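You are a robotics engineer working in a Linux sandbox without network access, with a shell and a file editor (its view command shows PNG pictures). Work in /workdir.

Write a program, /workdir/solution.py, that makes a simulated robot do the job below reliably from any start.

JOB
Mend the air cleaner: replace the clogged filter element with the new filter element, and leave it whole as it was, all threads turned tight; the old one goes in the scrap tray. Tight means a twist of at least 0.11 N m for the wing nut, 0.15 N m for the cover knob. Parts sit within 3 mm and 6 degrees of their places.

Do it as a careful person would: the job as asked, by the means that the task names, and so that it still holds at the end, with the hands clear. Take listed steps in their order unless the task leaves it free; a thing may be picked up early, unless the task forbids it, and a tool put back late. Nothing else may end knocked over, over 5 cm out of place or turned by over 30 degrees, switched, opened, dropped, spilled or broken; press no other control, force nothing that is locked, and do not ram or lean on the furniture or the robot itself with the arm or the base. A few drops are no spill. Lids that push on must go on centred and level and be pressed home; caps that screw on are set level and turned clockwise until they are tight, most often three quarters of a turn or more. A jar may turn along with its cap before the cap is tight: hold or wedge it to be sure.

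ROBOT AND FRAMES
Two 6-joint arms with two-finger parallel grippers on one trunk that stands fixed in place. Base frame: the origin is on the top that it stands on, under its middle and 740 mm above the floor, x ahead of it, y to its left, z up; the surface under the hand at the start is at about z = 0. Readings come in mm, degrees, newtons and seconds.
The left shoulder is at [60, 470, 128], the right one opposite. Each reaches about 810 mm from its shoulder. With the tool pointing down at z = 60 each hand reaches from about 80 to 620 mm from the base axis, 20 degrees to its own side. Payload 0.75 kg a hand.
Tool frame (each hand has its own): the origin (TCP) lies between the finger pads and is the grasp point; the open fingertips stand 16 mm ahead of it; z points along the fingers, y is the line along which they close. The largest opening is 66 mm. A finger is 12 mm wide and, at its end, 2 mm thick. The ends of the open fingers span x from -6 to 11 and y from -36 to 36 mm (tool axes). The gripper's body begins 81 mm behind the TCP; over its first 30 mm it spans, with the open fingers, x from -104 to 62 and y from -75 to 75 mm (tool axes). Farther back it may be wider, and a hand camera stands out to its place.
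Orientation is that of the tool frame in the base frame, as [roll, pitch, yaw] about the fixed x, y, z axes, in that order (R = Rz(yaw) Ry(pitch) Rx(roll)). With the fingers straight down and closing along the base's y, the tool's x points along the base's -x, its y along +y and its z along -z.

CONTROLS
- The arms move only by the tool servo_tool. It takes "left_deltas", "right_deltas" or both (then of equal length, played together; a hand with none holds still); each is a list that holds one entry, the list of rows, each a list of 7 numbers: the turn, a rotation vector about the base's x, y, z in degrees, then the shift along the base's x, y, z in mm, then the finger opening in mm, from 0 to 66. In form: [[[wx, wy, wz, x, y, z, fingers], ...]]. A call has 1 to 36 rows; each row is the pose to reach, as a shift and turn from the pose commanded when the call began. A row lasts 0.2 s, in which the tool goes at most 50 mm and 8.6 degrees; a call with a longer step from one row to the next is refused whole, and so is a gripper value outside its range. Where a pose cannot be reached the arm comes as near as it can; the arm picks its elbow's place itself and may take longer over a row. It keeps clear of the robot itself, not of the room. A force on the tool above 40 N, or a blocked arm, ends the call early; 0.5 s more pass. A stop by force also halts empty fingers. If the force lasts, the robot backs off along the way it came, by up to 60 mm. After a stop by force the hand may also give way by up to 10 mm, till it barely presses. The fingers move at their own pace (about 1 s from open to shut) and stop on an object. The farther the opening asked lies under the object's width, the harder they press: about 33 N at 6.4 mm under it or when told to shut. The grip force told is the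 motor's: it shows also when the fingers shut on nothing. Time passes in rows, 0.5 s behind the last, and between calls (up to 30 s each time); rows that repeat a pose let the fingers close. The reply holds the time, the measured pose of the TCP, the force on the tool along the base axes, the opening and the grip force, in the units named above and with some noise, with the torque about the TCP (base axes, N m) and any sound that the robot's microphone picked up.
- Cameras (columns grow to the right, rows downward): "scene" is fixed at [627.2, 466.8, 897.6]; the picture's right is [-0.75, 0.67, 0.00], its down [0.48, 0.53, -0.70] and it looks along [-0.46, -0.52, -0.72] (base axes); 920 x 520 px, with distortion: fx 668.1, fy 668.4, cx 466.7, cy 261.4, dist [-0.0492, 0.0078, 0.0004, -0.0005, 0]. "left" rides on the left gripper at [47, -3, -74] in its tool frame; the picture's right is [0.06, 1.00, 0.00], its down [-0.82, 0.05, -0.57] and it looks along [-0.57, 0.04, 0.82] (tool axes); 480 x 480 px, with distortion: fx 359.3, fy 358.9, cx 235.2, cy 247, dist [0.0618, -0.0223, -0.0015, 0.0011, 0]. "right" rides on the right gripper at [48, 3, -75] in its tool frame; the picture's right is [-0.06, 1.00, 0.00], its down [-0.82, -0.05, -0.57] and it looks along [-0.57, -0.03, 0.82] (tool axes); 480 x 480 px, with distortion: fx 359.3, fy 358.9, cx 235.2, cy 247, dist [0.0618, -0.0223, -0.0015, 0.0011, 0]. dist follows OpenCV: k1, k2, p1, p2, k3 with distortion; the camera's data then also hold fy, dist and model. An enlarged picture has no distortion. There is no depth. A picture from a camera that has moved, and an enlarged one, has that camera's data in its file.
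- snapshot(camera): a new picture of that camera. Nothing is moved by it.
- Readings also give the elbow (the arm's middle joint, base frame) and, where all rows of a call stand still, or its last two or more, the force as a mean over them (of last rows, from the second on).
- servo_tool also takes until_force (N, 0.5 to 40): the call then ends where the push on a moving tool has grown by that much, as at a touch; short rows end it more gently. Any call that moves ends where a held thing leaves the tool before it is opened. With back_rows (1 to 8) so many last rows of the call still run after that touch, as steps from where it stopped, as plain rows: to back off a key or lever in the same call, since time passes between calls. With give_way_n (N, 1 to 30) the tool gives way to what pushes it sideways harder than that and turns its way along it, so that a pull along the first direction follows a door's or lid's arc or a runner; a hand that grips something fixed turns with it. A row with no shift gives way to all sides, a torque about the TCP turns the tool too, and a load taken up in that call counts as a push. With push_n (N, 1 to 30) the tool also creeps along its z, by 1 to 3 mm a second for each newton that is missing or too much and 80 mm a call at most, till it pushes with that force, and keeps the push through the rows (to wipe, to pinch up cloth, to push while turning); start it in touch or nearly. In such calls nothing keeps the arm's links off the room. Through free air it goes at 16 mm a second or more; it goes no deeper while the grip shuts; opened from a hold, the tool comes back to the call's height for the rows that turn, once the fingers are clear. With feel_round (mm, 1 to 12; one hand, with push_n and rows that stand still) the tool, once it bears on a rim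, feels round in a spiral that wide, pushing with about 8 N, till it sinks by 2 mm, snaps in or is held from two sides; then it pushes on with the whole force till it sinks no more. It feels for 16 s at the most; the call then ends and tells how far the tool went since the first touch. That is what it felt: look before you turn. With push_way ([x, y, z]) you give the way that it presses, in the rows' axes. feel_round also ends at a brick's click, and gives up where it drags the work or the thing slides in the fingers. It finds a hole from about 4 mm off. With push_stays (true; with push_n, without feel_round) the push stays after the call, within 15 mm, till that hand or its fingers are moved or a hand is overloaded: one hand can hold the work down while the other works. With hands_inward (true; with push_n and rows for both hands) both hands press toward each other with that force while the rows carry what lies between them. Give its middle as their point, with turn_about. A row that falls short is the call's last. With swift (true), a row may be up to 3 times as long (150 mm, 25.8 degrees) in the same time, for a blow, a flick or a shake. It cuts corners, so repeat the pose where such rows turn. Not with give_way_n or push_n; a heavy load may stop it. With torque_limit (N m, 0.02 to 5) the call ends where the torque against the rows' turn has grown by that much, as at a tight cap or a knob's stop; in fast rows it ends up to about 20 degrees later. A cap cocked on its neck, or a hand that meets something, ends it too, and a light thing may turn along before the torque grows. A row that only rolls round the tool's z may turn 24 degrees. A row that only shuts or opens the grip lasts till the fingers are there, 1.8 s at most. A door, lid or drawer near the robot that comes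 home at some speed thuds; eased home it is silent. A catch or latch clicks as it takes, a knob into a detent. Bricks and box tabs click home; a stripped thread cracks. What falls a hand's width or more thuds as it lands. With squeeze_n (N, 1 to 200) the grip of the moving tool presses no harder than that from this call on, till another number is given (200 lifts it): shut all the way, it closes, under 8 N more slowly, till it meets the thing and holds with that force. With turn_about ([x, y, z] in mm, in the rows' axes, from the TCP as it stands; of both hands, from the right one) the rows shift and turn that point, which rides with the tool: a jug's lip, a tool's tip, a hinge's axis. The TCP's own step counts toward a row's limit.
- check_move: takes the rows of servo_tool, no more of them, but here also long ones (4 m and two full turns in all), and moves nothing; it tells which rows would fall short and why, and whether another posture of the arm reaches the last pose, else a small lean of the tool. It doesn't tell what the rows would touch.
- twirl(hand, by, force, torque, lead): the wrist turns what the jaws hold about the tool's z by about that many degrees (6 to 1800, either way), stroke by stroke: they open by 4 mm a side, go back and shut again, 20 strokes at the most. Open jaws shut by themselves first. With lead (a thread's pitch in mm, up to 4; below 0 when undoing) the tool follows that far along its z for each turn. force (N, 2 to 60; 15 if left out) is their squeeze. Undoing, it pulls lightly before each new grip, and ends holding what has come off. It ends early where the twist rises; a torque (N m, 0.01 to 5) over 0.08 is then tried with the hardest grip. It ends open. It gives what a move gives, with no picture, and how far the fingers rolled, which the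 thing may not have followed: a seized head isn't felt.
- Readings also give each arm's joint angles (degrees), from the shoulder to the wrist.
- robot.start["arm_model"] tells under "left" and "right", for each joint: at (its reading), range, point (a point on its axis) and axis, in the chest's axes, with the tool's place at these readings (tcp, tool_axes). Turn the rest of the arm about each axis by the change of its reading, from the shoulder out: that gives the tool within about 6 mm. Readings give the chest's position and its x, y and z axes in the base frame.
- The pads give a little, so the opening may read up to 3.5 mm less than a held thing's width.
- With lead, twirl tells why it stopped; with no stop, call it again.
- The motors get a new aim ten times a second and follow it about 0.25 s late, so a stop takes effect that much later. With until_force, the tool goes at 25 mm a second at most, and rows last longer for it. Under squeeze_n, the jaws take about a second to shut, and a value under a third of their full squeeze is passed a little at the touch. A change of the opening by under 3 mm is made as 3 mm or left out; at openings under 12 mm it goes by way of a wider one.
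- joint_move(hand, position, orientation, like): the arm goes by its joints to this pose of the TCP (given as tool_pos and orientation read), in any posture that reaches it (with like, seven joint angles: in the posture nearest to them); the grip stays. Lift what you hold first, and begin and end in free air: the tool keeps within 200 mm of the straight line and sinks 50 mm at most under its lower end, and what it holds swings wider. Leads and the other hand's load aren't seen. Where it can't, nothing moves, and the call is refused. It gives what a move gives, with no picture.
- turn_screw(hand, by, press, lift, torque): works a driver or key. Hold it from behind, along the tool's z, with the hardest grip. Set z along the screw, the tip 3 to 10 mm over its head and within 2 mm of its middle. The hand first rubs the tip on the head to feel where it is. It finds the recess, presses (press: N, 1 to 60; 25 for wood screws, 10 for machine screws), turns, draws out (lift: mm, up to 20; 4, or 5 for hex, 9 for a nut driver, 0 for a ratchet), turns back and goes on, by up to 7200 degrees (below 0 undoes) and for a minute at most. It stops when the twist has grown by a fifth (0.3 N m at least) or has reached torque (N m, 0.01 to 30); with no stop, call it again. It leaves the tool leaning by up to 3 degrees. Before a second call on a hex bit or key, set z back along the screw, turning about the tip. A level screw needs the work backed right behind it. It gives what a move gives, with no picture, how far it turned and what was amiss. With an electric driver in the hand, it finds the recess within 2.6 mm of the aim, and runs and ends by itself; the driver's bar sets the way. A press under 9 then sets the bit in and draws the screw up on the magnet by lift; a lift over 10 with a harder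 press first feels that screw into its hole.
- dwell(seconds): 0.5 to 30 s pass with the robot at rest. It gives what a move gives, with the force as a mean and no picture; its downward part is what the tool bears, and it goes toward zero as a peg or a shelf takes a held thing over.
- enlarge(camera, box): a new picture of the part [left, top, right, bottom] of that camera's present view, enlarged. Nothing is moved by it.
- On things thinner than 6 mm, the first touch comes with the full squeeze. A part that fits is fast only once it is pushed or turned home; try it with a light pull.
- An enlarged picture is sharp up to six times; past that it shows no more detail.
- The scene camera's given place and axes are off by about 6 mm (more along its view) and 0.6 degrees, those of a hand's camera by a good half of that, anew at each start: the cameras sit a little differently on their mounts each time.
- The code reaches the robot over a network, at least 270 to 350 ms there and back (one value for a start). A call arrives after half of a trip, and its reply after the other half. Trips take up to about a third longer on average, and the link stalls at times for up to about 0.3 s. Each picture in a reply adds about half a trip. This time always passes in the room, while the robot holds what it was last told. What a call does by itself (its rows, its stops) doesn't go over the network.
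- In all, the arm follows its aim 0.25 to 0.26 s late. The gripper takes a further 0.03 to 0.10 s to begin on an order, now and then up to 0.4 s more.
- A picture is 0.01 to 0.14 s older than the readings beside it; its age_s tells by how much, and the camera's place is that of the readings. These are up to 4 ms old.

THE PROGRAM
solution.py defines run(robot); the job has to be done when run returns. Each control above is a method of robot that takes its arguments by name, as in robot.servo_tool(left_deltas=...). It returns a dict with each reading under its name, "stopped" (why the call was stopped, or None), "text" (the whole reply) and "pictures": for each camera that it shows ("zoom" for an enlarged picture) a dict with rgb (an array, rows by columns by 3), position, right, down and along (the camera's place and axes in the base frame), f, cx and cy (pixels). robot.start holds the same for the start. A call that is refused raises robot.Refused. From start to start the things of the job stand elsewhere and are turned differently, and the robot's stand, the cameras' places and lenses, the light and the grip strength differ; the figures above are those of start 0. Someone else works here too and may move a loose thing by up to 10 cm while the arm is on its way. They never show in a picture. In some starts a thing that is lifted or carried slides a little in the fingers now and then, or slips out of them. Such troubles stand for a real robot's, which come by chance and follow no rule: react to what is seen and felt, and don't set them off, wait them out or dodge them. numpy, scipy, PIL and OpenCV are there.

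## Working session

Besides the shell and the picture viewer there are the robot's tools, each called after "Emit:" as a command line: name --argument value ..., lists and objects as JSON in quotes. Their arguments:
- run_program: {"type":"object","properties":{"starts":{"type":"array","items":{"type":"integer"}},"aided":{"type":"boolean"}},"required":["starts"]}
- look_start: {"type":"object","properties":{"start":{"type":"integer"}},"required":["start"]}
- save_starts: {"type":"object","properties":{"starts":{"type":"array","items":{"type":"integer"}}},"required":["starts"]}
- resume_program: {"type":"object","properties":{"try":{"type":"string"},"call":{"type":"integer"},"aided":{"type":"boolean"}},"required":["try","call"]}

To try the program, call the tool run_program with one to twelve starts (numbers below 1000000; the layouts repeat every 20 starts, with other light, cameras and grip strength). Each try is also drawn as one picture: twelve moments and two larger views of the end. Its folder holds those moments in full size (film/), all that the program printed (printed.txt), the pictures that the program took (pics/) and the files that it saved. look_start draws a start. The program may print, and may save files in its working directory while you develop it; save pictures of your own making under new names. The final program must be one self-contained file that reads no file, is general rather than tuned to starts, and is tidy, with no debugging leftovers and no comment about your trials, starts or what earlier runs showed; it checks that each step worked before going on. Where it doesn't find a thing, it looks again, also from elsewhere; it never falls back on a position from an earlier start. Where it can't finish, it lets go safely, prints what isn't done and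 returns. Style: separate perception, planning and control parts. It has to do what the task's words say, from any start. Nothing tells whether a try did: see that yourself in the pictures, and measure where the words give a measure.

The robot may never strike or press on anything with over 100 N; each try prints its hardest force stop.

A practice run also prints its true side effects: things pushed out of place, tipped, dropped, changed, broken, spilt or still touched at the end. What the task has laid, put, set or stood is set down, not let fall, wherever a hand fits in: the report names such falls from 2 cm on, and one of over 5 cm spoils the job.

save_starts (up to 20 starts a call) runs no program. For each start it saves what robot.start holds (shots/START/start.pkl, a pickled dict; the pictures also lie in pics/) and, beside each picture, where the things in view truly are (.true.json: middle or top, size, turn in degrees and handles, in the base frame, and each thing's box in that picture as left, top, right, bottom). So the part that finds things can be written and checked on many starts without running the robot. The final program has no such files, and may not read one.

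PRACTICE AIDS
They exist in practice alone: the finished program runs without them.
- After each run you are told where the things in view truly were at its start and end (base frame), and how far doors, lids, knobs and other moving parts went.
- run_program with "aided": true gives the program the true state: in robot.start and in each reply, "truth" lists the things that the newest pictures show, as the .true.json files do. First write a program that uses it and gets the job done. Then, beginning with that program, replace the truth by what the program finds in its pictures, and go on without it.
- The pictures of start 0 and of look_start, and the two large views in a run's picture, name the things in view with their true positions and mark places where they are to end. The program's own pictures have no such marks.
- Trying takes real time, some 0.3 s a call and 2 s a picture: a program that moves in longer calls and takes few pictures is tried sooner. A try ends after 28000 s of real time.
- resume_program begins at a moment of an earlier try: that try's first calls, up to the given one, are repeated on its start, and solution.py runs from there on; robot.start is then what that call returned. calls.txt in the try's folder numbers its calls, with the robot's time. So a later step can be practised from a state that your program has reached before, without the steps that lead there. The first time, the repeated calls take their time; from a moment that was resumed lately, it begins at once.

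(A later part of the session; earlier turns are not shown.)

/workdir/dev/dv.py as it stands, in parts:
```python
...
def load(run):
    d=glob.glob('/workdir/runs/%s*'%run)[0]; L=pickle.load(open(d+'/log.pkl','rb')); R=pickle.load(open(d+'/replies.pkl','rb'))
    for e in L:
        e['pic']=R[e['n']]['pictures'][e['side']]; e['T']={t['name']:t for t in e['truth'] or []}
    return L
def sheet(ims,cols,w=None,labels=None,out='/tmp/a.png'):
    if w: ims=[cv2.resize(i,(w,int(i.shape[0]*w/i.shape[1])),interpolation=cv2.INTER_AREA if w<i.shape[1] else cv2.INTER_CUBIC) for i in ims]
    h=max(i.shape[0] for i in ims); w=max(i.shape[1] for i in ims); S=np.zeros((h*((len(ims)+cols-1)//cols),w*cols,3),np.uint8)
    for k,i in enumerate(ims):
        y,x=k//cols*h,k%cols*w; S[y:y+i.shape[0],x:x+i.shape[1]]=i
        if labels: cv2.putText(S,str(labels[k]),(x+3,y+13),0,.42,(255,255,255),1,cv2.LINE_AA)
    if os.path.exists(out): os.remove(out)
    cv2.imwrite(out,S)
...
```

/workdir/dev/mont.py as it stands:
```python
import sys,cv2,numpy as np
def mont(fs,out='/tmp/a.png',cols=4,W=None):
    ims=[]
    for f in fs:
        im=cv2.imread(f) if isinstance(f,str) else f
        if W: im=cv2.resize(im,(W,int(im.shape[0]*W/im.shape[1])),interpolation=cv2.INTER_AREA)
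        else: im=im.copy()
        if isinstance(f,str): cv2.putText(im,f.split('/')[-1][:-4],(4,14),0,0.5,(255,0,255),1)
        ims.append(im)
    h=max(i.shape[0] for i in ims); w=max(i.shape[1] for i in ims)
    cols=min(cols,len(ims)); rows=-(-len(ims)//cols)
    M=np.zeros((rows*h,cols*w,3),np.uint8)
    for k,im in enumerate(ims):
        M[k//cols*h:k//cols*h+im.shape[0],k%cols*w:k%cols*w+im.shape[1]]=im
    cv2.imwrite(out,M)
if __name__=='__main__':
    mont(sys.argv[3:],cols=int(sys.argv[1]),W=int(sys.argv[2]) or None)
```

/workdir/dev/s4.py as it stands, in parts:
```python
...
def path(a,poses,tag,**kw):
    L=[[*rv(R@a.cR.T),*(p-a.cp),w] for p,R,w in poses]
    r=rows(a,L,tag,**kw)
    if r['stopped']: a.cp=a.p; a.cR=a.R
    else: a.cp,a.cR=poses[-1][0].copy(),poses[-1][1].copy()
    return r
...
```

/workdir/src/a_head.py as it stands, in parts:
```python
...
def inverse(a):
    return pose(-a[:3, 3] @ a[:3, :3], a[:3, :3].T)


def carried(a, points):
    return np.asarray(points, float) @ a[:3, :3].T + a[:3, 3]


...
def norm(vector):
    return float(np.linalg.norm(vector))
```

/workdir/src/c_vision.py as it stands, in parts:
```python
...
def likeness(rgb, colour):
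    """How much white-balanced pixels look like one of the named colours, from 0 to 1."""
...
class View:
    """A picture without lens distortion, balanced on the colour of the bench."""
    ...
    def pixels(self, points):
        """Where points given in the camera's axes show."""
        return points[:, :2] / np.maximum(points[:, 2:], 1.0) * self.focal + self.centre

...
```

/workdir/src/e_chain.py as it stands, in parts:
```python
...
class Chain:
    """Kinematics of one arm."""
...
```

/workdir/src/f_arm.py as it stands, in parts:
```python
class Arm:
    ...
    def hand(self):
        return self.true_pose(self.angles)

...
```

View /tmp/a.png

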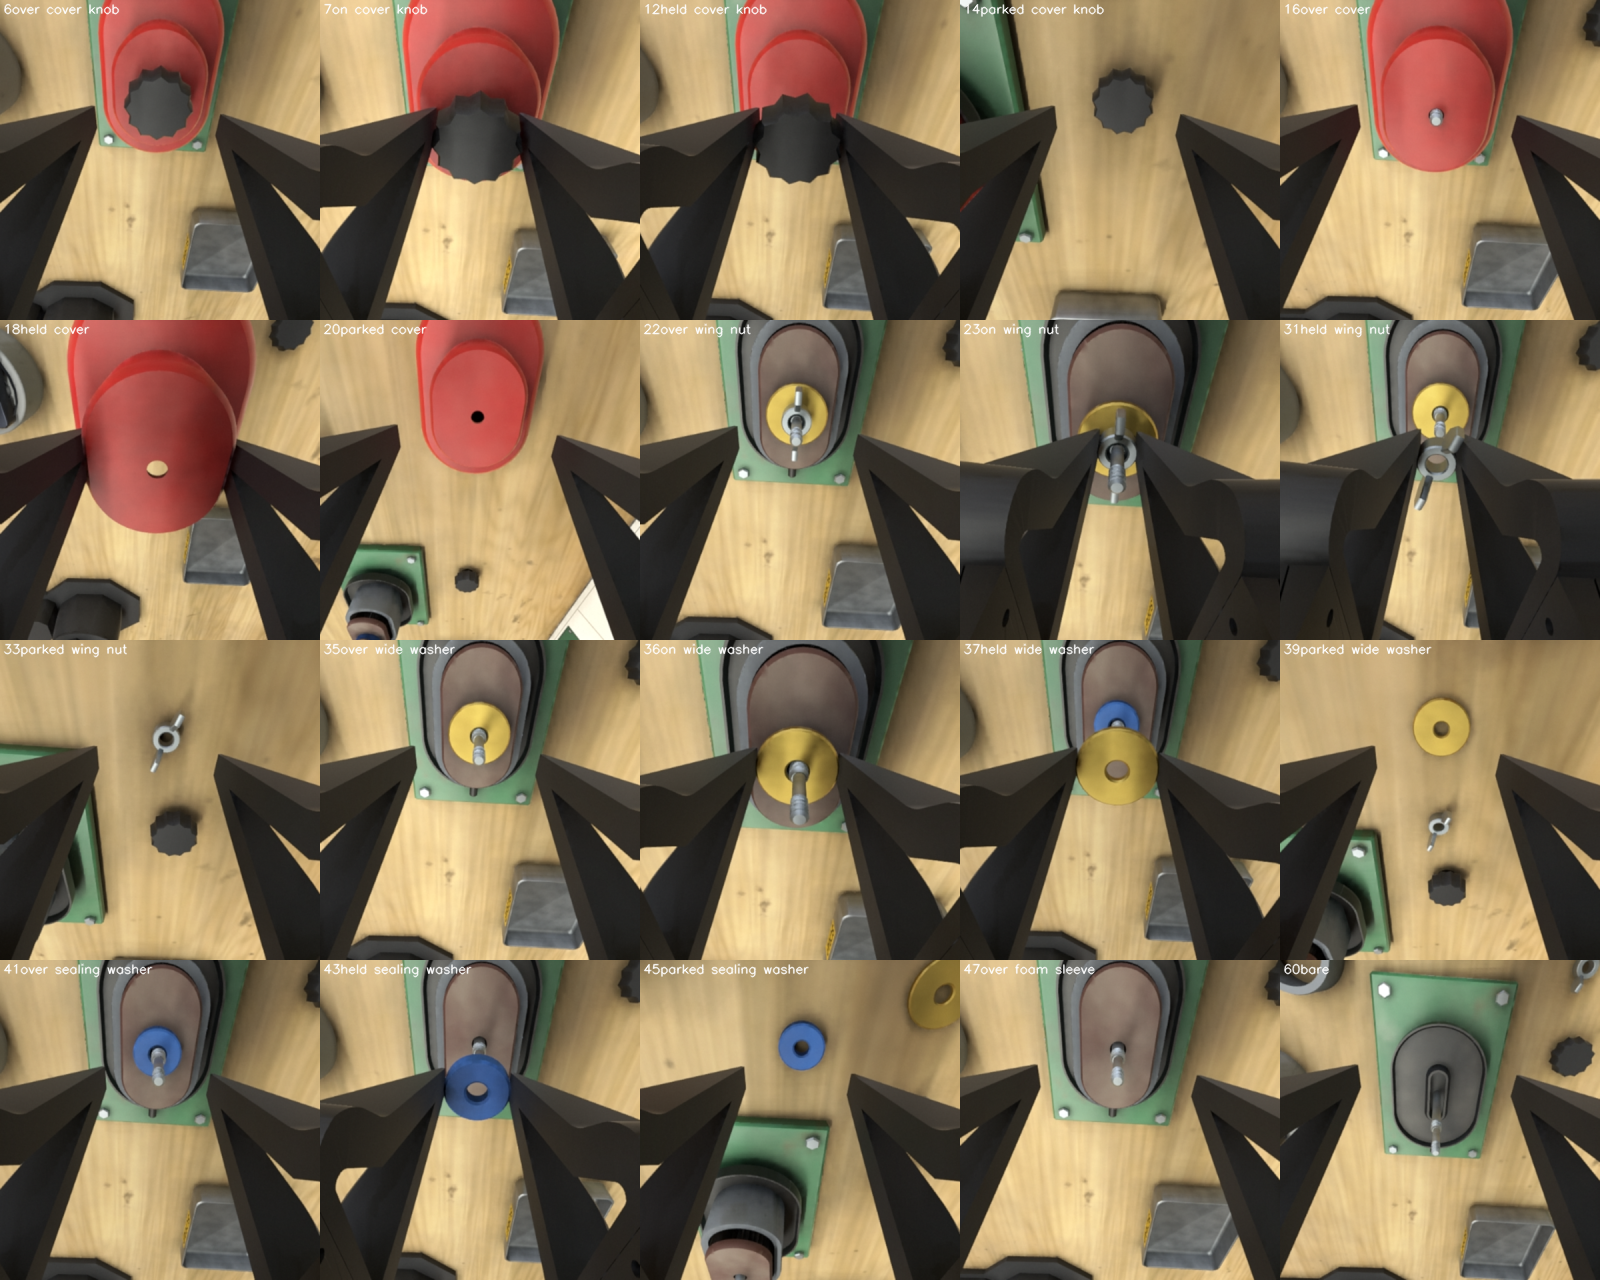

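View /tmp/b.png

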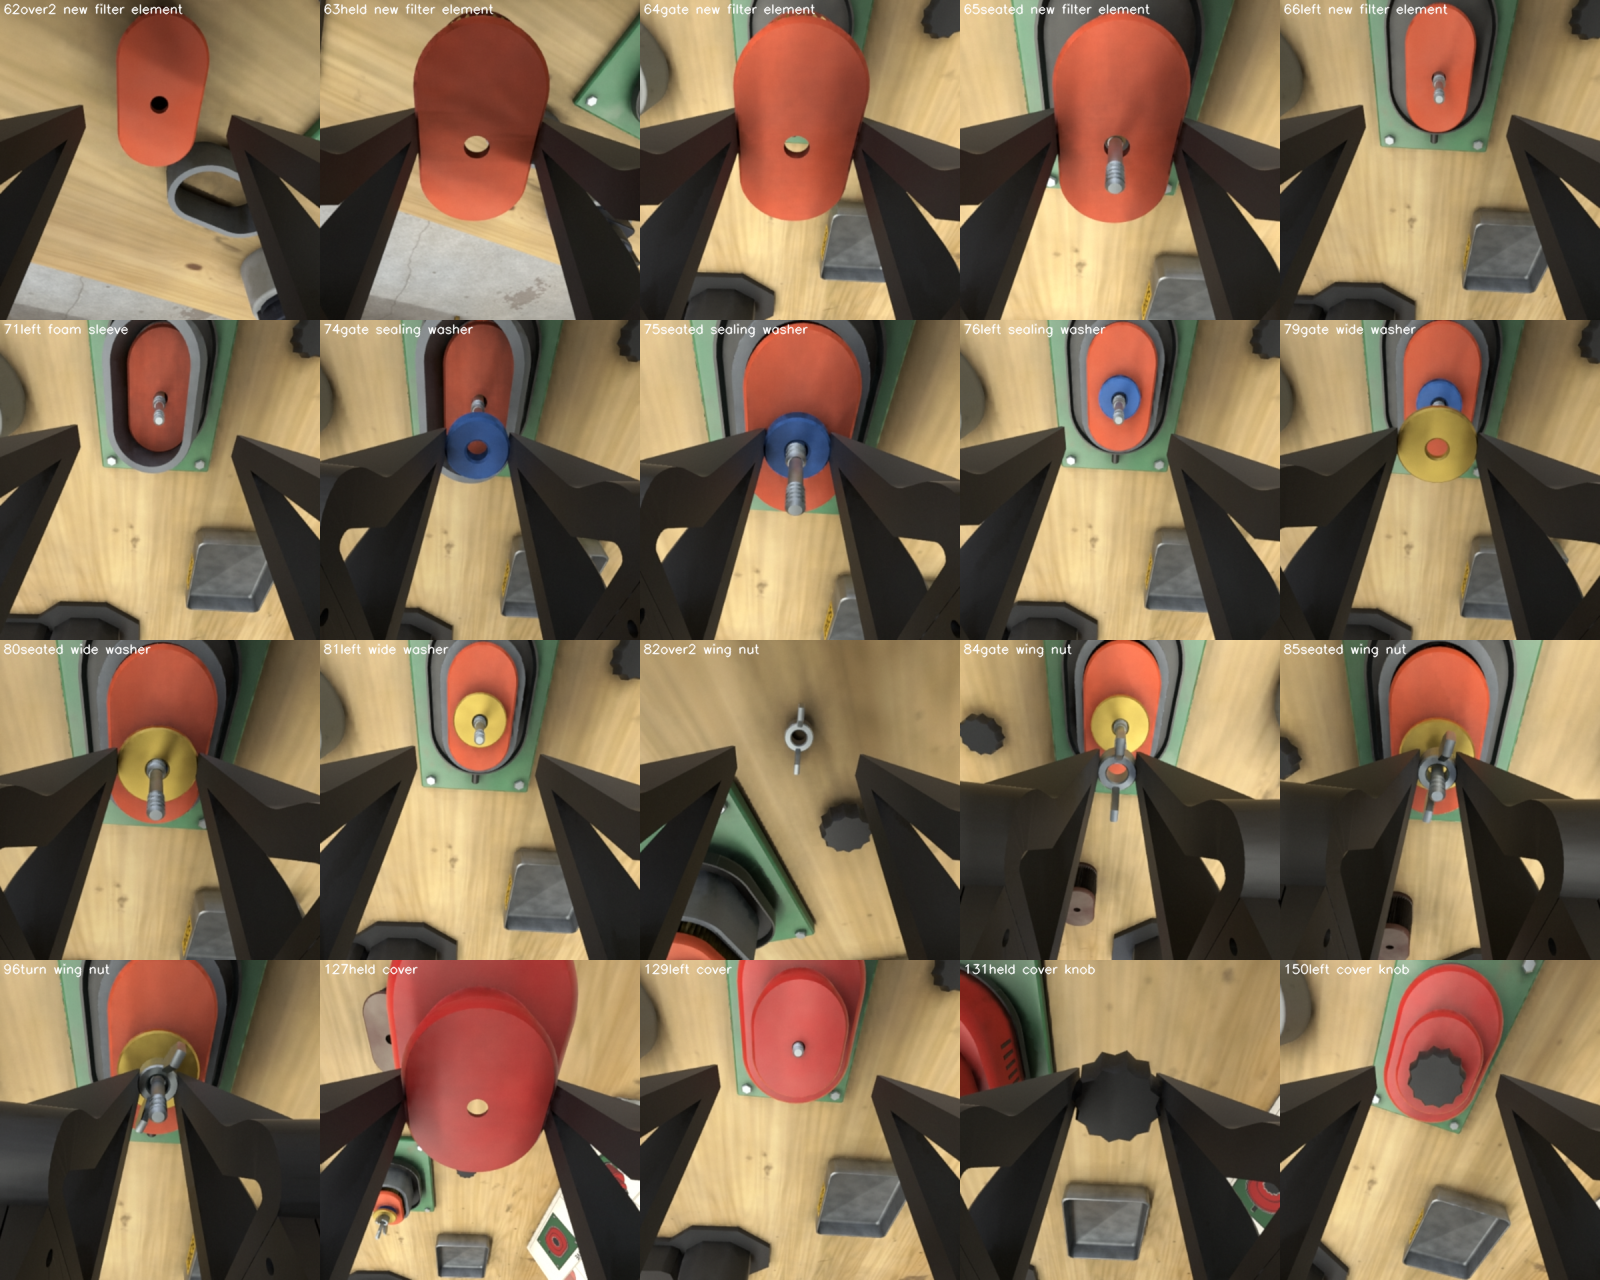

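```bash
cd /workdir/dev; cat > /tmp/l.py <<'E'
import sys; sys.path.insert(0,'/workdir/dev')
from dv import *
ims=[]
for s in range(20):
    st=pickle.load(open(f'/workdir/shots/{s}/start.pkl','rb')); ims.append(np.ascontiguousarray(st['pictures']['scene']['rgb'][:,:,::-1]))
    if s<20: print(s,np.round(st['pictures']['scene']['position']),np.round(st['left_tool_pos']),np.round(st['right_tool_pos']))
sheet(ims,4,440,list(range(20)))
print(glob.glob('/workdir/shots/3/*')+glob.glob('/workdir/shots/3/*/*'))
print(open(glob.glob('/workdir/shots/3/pics/*scene*.true.json')[0]).read()[:1500])
E
python3 /tmp/l.py
```

```text
0 [627. 467. 898.] [396. 471. 277.] [ 281. -349.  283.]
1 [ 722.  914. 1562.] [300. 470. 325.] [ 279. -313.  342.]
2 [692. 500. 850.] [396. 471. 277.] [ 323. -453.  283.]
3 [-441. -444.  657.] [257. 131. 312.] [274. -92. 281.]
4 [-205.  425.  844.] [270. 100. 303.] [274. -90. 281.]
5 [ 264. -673.  832.] [303. 182. 282.] [280. -71. 281.]
6 [-255. -578.  639.] [289. 204. 320.] [281. -64. 280.]
7 [-332. -624. 1079.] [303. 182. 282.] [280. -73. 281.]
8 [-308. -469.  660.] [295. 196. 282.] [277. -80. 281.]
9 [ -632. -1610.  1305.] [284. 211. 282.] [274. -92. 281.]
10 [ -450. -1486.  1486.] [255. 137. 313.] [283. -57. 281.]
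11 [ 550. -610.  657.] [270. 102. 281.] [ 257. -131.  318.]
12 [-305.  518.  629.] [309. 172. 281.] [285. -48. 280.]
13 [-242.  440.  858.] [328. 132. 281.] [ 321. -146.  281.]
14 [544. 594. 830.] [300. 470. 325.] [ 266. -324.  357.]
15 [-113. -592.  720.] [288. 206. 282.] [279. -74. 280.]
16 [ 488.  167. 1049.] [306. 176. 281.] [278. -79. 281.]
17 [-740. 1470. 1402.] [273. 225. 323.] [281. -65. 281.]
18 [-486.  859.  817.] [298. 192. 316.] [280. -67. 280.]
19 [-601.  821. 1325.] [321. 146. 281.] [276. -83. 280.]
['/workdir/shots/3/start.pkl', '/workdir/shots/3/pics', '/workdir/shots/3/pics/000_scene.png', '/workdir/shots/3/pics/000_left.json', '/workdir/shots/3/pics/000_left.png', '/workdir/shots/3/pics/000_scene.json', '/workdir/shots/3/pics/000_scene.true.json', '/workdir/shots/3/pics/000_right.true.json', '/workdir/shots/3/pics/000_right.png', '/workdir/shots/3/pics/000_left.true.json', '/workdir/shots/3/pics/000_right.json']
{"time_s": 0.0, "things": [{"name": "new filter element", "centre": [213.0, 212.0, 23.0], "size": [83.0, 45.0, 46.0], "yaw": -123.0, "tilt": 0, "foot_top_z": [0.0, 46.0], "box": [362, 284, 397, 335]}, {"name": "air cleaner cover", "centre": [180.0, 20.0, 68.0], "size": [118.0, 76.0, 84.0], "yaw": -90.0, "tilt": 0, "foot_top_z": [26.0, 110.0], "box": [421, 304, 499, 382]}, {"name": "cover knob", "centre": [180.0, 20.0, 121.0], "size": [36.0, 36.0, 22.0], "yaw": -90.0, "tilt": 0, "foot_top_z": [110.0, 132.0], "box": [447, 295, 473, 318]}, {"name": "scrap", "top": [300.0, -250.0, 4.0], "size": [154.0, 114.0], "yaw": -90.0}, {"name": "scrap tray", "centre": [300.0, -250.0, 15.0], "size": [160.0, 120.0, 30.0], "yaw": -90.0, "tilt": 0, "foot_top_z": [0.0, 30.0], "box": [595, 347, 735, 451]}, {"name": "leaflet", "centre": [503.0, 149.0, 133.0], "size":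 [420.0, 193.0, 265.0], "yaw": -108.0, "tilt": 0, "foot_top_z": [0.0, 265.0], "box": [406, 100, 623, 330]}]}
```

View /tmp/a.png

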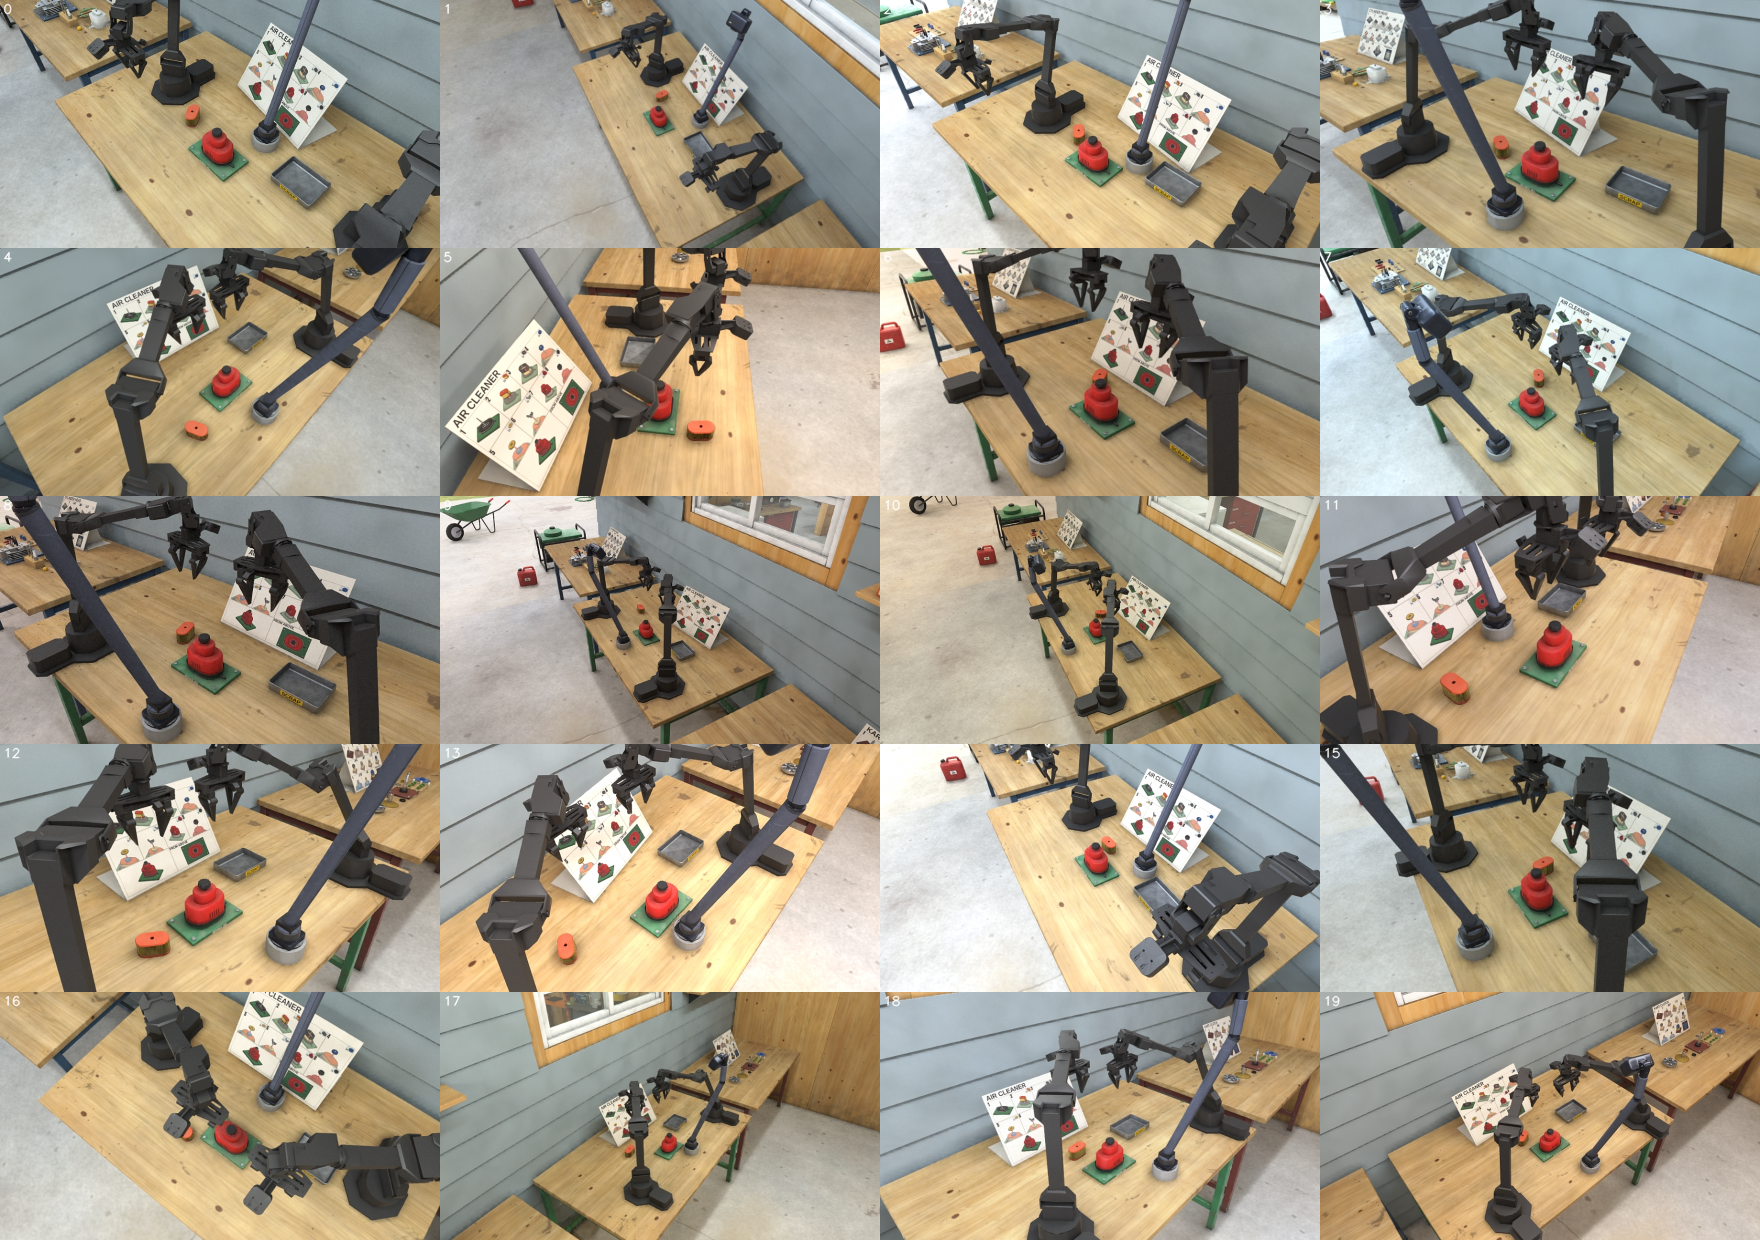

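```bash
cd /workdir/dev; cat > /tmp/l.py <<'E'
import sys; sys.path.insert(0,'/workdir/dev')
from dv import *
for s in range(20):
    st=pickle.load(open(f'/workdir/shots/{s}/start.pkl','rb'))
    T={}
    for f in glob.glob(f'/workdir/shots/{s}/pics/*.true.json'):
        for t in json.load(open(f))['things']: T[t['name']]=t
    g=lambda n:(np.round(T[n]['centre'][:2]).astype(int).tolist(),int(T[n]['yaw'])) if n in T else None
    print(s,g('air cleaner cover'),'new',g('new filter element'),'tray',g('scrap tray'),'leaf',g('leaflet'))
c=Chain(st,'left'); print(c.zero,c.limits.T,c.points,c.axes,c.hand,sep='\n')
print([norm(c.points[i+1]-c.points[i]) for i in range(5)],norm(c.hand[:3,3]-c.points[4]))
E
python3 /tmp/l.py; grep -n -A14 "def roll_rows" ../old/src_ctx3a/*.py | cut -c1-190; grep -h -o "w [0-9.]* [a-zA-Z].*" ../runs/02[0-3]*/dev.txt | cut -d' ' -f3- | cut -c1-130 | sed 's/[0-9.]\+/N/g' | sort | uniq -c | sort -rn | head
```

```text
0 ([170, -70], 90) new ([122, -273], 36) tray None leaf None
1 ([220, -120], 90) new ([119, -272], 6) tray None leaf None
2 ([120, -120], 90) new ([55, -270], -132) tray None leaf None
3 ([180, 20], -90) new ([213, 212], -123) tray ([300, -250], -90) leaf ([503, 149], -108)
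4 ([180, 20], -90) new ([121, 232], 24) tray ([300, -250], -90) leaf ([571, -17], -96)
5 ([170, -20], 90) new ([307, -102], -172) tray ([50, 250], 90) leaf None
6 ([230, 70], -90) new ([338, 220], 36) tray ([350, -200], -90) leaf ([522, 189], -90)
7 ([230, 70], -90) new ([370, 182], -126) tray ([350, -200], -90) leaf ([627, 146], -88)
8 ([230, 70], -90) new ([313, 246], 17) tray ([350, -200], -90) leaf ([563, 10], -92)
9 ([180, 20], -90) new ([299, 342], -97) tray ([300, -250], -90) leaf ([544, -98], -81)
10 ([230, 70], -90) new ([345, 239], 151) tray ([350, -200], -90) leaf ([598, 67], -82)
11 ([220, -20], 90) new ([64, -262], 171) tray ([100, 250], 90) leaf None
12 ([230, 70], -90) new ([229, 246], 56) tray ([350, -200], -90) leaf ([561, -10], -87)
13 ([130, -30], -90) new ([251, 271], -35) tray ([250, -300], -90) leaf ([461, -89], -79)
14 ([170, -120], 90) new ([61, -198], 92) tray None leaf None
15 ([230, 70], -90) new ([326, 200], 11) tray ([350, -200], -90) leaf ([552, 152], -88)
16 ([220, -20], 90) new ([295, -177], 80) tray ([100, 250], 90) leaf None
17 ([130, 70], -90) new ([321, 250], -83) tray ([250, -200], -90) leaf ([509, 27], -94)
18 ([180, 120], -90) new ([328, 159], 93) tray ([300, -150], -90) leaf ([551, 183], -90)
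19 ([230, 70], -90) new ([359, 153], -64) tray ([350, -200], -90) leaf ([603, 168], -85)
[ 51.09  13.79  61.59   0.02 105.54  50.82]
[[-175. -104.    2. -175. -105. -175.]
 [ 175.   70.  178.  175.  126.  175.]]
[[ 59.99 469.89  80.  ]
 [ 59.99 469.89 128.  ]
 [141.17 369.27 405.2 ]
 [262.74 218.65 455.7 ]
 [323.43 143.34 480.9 ]
 [322.43 144.64 376.2 ]]
[[ 0.    0.   -1.  ]
 [ 0.78  0.63  0.  ]
 [ 0.78  0.63  0.  ]
 [-0.61  0.75 -0.25]
 [ 0.78  0.63 -0.  ]
 [ 0.01 -0.01  1.  ]]
[[ -1.     0.    -0.01 318.43]
 [  0.     1.     0.01 145.75]
 [  0.01   0.01  -1.   281.23]
 [  0.     0.     0.     1.  ]]
[48.0, 305.865395231301, 200.04292039459924, 99.94808652495554, 104.71284543932515] 199.74827656011024
../old/src_ctx3a/f_arm.py:161:    def roll_rows(self, start, angle, opening, rise=0.0, pace=22.0):
../old/src_ctx3a/f_arm.py-162-        """Rows that turn the tool about the middle of its pads, anticlockwise as seen from above."""
../old/src_ctx3a/f_arm.py-163-        count = int(np.ceil(abs(angle) / pace))
../old/src_ctx3a/f_arm.py-164-        pads = pose([PAD_MIDDLE, 0, 0])
../old/src_ctx3a/f_arm.py-165-        return [(nudged(start @ pads @ pose(axes=turn([0, 0, -angle * k / count])) @ inverse(pads),
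../old/src_ctx3a/f_arm.py-166-                        [0, 0, rise * k / count]), opening) for k in range(1, count + 1)]
../old/src_ctx3a/f_arm.py-167-
../old/src_ctx3a/f_arm.py-168-    def look(self):
../old/src_ctx3a/f_arm.py-169-        """A picture from the hand's camera, and the true pose of that camera."""
../old/src_ctx3a/f_arm.py-170-        view = View(self.robot.snapshot(camera=self.side)["pictures"][self.side], self.gains)
../old/src_ctx3a/f_arm.py-171-        self.gains = view.gains
../old/src_ctx3a/f_arm.py-172-        self.read = view.told @ inverse(self.told_mount)
../old/src_ctx3a/f_arm.py-173-        return view, self.tool @ self.mount
../old/src_ctx3a/f_arm.py-174-
../old/src_ctx3a/f_arm.py-175-    def fit_errors(self, sightings):
    141 tilt N [N, N]
     10 stopped in row N (left hand): the held thing left the tool; the commanded pose is now the measured one 
      1 stopped in row N (left hand): the torque grew by the amount asked; the commanded pose is now the measured one 
      1 stopped in row N (left hand): the force on the tool passed its limit at N N (the readings are from after the 
```

```bash
cd /workdir; grep -E "Tz" runs/023*/dev.txt | awk '{print}' | sed -n '22,48p' | cut -c1-170; echo ...; grep -n "=====" runs/023*/dev.txt; tail -42 runs/023*/dev.txt | cut -c1-170
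```

```text
30 t46 l rise<unscrew [180.1 20.1 141.2] h-90 tl0.4 lag [ 1 -4 13] F [ 1 -3 -5] Tz 0.01 w 52.5  
31 t47 l glide<unscrew [179.5 21.1 134.1] h-91 tl0.6 lag [ 1 -2 -6] F [ 0 -2 5] Tz 0.01 w 52.5  
32 t48 l glide<unscrew [180. 20.2 131.2] h-91 tl0.6 lag [ 1 -2 -6] F [ 1 -1 3] Tz 0.03 w 52.5  
33 t49 l glide<unscrew [180.1 20.3 129.8] h-91 tl0.6 lag [ 1 -2 -6] F [ 1 -1 5] Tz 0.0 w 52.5  
34 t50 l grip<unscrew [180.2 20.2 128.4] h-91 tl0.6 lag [ 1 -2 -5] F [ 0 -3 5] Tz 0.02 w 34.5  
35 t53 l unscrew [178.2 18.3 128.5] h89 tl0.6 lag [ 1 1 -5] F [ 4 -14 8] Tz 0.02 w 34.5  
36 t54 l relax<unscrew [178.3 18.3 128.5] h89 tl0.6 lag [ 1 -2 3] F [ 1 -2 -4] Tz 0.03 w 34.5  
37 t57 l unscrew [180.6 18.8 131.6] h-91 tl0.4 lag [ 0 -4 0] F [-3 8 -1] Tz -0.06 w 52.5  
38 t58 l rise<unscrew [180.7 18.8 141.3] h-91 tl0.9 lag [ 1 -3 12] F [ 0 0 -5] Tz 0.02 w 52.5  
39 t59 l glide<unscrew [179.8 21.4 133.6] h-92 tl1.2 lag [ 1 -2 -5] F [ 1 -1 4] Tz 0.01 w 52.5  
40 t60 l glide<unscrew [179.9 20.9 129.8] h-92 tl1.5 lag [ 1 -3 -4] F [-1 3 3] Tz 0.02 w 52.5  
41 t62 l grip<unscrew [180.2 21. 129.1] h-92 tl1.6 lag [ 1 -3 -3] F [-1 8 1] Tz 0.0 w 34.4  
42 t65 l unscrew [178.1 17.7 128.8] h88 tl0.8 lag [ 1 2 -2] F [ 4 -15 6] Tz -0.01 w 34.5  
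43 t66 l relax<unscrew [178.1 17.7 128.9] h88 tl0.7 lag [ 1 -2 3] F [ 0 1 -5] Tz 0.04 w 34.5  
44 t69 l unscrew [180.6 18.6 131.8] h-92 tl0.8 lag [ 0 -5 0] F [-3 13 -4] Tz -0.05 w 52.5  
45 t70 l rise<unscrew [180. 18.5 140. ] h-92 tl1.0 lag [ 2 -3 13] F [ 1 -4 -5] Tz -0.01 w 52.5  
46 t72 l glide<unscrew [178.8 22. 131.1] h-92 tl1.6 lag [ 2 -3 -3] F [ 1 -3 4] Tz 0.0 w 52.5  
47 t74 l grip<unscrew [180.2 22.1 130.4] h-92 tl1.5 lag [ 0 -3 -2] F [ 2 -2 6] Tz -0.01 w 34.4  
48 t76 l unscrew [178.1 16.3 130.6] h87 tl0.9 lag [ 1 5 -2] F [ 4 -19 2] Tz -0.02 w 34.4  
49 t77 l relax<unscrew [178.2 16.3 130.6] h87 tl0.8 lag [ 1 -2 3] F [ 1 -3 0] Tz 0.03 w 34.4  
50 t80 l unscrew [180. 17.5 134.4] h-92 tl0.5 lag [ 0 -5 0] F [-3 9 -1] Tz -0.01 w 52.4  
51 t81 l rise<unscrew [179.3 18.2 143.5] h-93 tl0.7 lag [ 2 -4 13] F [ 1 -4 -4] Tz -0.02 w 52.4  
52 t82 l glide<unscrew [178.2 21.3 134.4] h-93 tl1.1 lag [ 3 -2 -5] F [ 0 -2 5] Tz 0.03 w 52.4  
53 t83 l glide<unscrew [179.9 21.7 129.9] h-93 tl1.4 lag [ 3 -4 -2] F [-1 5 1] Tz 0.04 w 52.4  
54 t85 l grip<unscrew [180.2 21.3 129.9] h-93 tl1.3 lag [ 2 -4 -2] F [-4 12 1] Tz 0.01 w 34.4  
55 t88 l unscrew [178. 17.5 129.9] h87 tl1.1 lag [ 3 2 -2] F [ 3 -12 3] Tz 0.0 w 34.4  
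56 t89 l relax<unscrew [178.1 17.5 129.9] h87 tl1.1 lag [ 1 -2 3] F [ 2 -8 0] Tz 0.03 w 34.4  
...
510:=====
823:===== cut
878:===== two
1063:===== three
CR 21 0.21 2.9 32.0 []
1276 t1676 l crank [177.1 19.5 134.8] h17 tl1.5 lag [ 5 -4 7] F [ -6 15 -12] Tz 0.55 w 31.9  
CR 17 0.55 4.9 31.9 []
1277 t1677 l crank [177.4 19.6 135.5] h12 tl1.7 lag [ 5 -4 7] F [ -6 18 -10] Tz 0.64 w 32.6  
CR 12 0.64 5.6 32.6 []
1278 t1678 l crank [175.4 19.6 135.8] h5 tl1.7 lag [ 7 -4 6] F [-6 12 -7] Tz 0.57 w 33.3  
CR 5 0.57 5.0 33.3 []
1279 t1679 l crank [173.4 20.3 135.7] h-2 tl1.9 lag [ 9 -4 6] F [-7 17 -9] Tz 0.2 w 33.6  
CR -2 0.2 3.5 33.6 []
1280 t1680 l crank [172.1 21.6 135.6] h-9 tl2.6 lag [10 -6 7] F [-8 25 -8] Tz 0.33 w 32.2  
CR -9 0.33 3.1 32.2 []
1281 t1681 l crank [170.8 22.8 135.4] h-14 tl2.8 lag [12 -7 7] F [-11 26 -8] Tz 0.4 w 31.6  
CR -14 0.4 4.1 31.6 []
1282 t1682 l crank [169.7 23.9 135.7] h-19 tl3.2 lag [13 -8 7] F [-11 30 -7] Tz 0.55 w 31.2  
CR -19 0.55 4.6 31.2 []
1283 t1683 l crank [168.4 25.4 135.9] h-26 tl3.9 lag [ 14 -10 7] F [-12 36 -5] Tz 0.4 w 30.3  
CR -26 0.4 3.6 30.3 []
1284 t1685 l crank [168.1 26.8 135.7] h-30 tl4.3 lag [0 0 0] F [ 0 3 -2] Tz -0.21 w 29.1 stopped in row 1 (left hand): the force on the tool passed its limit at 40 N (the
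CR -30 -0.21 0.0 29.1 []
1285 t1686 l crank [168.1 28.7 136. ] h-35 tl4.8 lag [ 0 -2 0] F [-1 4 3] Tz -0.01 w 27.0  
CR -35 -0.01 1.2 27.0 []
1286 t1687 l crank [168.2 30.3 136. ] h-40 tl5.2 lag [ 0 -4 0] F [-2 6 6] Tz 0.11 w 25.4  
CR -40 0.11 2.4 25.4 []
1287 t1688 l crank [168.3 32.1 136.2] h-45 tl5.7 lag [ 0 -6 0] F [-4 16 1] Tz 0.23 w 23.9  
CR -45 0.23 3.0 23.9 []
1288 t1689 l crank [168.4 33.5 136.2] h-51 tl6.0 lag [-1 -7 0] F [-3 9 10] Tz 0.38 w 22.7  
CR -51 0.38 3.9 22.7 []
1289 t1690 l crank [169.8 36.4 136.5] h-58 tl6.5 lag [ -2 -10 0] F [-4 20 8] Tz 0.1 w 19.1  
CR -58 0.1 2.4 19.1 []
1290 t1691 l crank [171.6 38. 136.6] h-63 tl7.0 lag [ -4 -12 0] F [-4 22 8] Tz 0.13 w 16.1  
CR -63 0.13 3.0 16.1 []
1291 t1692 l crank [172.9 39.5 136.8] h-69 tl7.2 lag [ -5 -14 -1] F [-4 23 10] Tz 0.21 w 14.1  
CR -69 0.21 3.7 14.1 []
1292 t1693 l crank [174.3 40.7 136.8] h-75 tl7.4 lag [ -7 -15 -1] F [-4 24 10] Tz 0.23 w 12.5  
CR -75 0.23 3.6 12.5 []
TRUE cover knob [180.0, 20.0, 121.0] yaw -94.0 tilt 0 [110.0, 132.0]
1294 t1696 l relax<leave [178.6 43.9 136.5] h-74 tl8.0 lag [0 0 0] F [0 1 1] Tz -0.03 w 0.0 stopped in row 1 (left hand): the held thing left the tool; the commanded pose
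1295 t1697 l grip<leave [178.4 44. 136.5] h-74 tl8.1 lag [0 0 0] F [-1 5 -2] Tz 0.03 w 52.0  
1296 t1699 l glide<leave [181.4 36.7 161.4] h-74 tl6.6 lag [0 0 7] F [-2 5 -6] Tz 0.0 w 52.0  
1297 t1700 l glide<leave [181.5 33.3 177.9] h-74 tl6.0 lag [-1 -1 1] F [-3 10 -4] Tz -0.02 w 52.0  
1298 t1701 l glide<leave [179.6 29.1 180.7] h-74 tl5.8 lag [-1 -1 -1] F [-4 14 -4] Tz -0.02 w 52.0  
TRUE cover knob [180.0, 20.0, 121.0] yaw -94.0 tilt 0 [110.0, 132.0]
```

```bash
cd /workdir/dev; cat > /tmp/l.py <<'E'
import sys; sys.path.insert(0,'/workdir/dev')
from dv import *
L=load('023'); ims=[]; lab=[]
for i in (22,33,34,39,40,82,83,31,32,84,96,121):
    e=L[i]; t=e['T'].get('wing nut')
    if not t: continue
    v=View(e['pic'],e['gains']); q=carried(inverse(e['camera']),t['centre']); px=v.pixels(q[None])[0]; r=int(24*360/q[2])
    im=cv2.getRectSubPix(np.clip(v.rgb,0,255).astype(np.uint8)[:,:,::-1].copy(),(2*r,2*r),tuple(px))
    g=cv2.getRectSubPix((likeness(v.rgb,'grey')*255).astype(np.uint8),(2*r,2*r),tuple(px))
    ims+=[cv2.resize(im,(260,260),interpolation=cv2.INTER_CUBIC),cv2.resize(cv2.cvtColor(g,8),(260,260))]; lab+=[i,'']
sheet(ims,6,labels=lab)
E
python3 /tmp/l.py
```

```text
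(no output)
```

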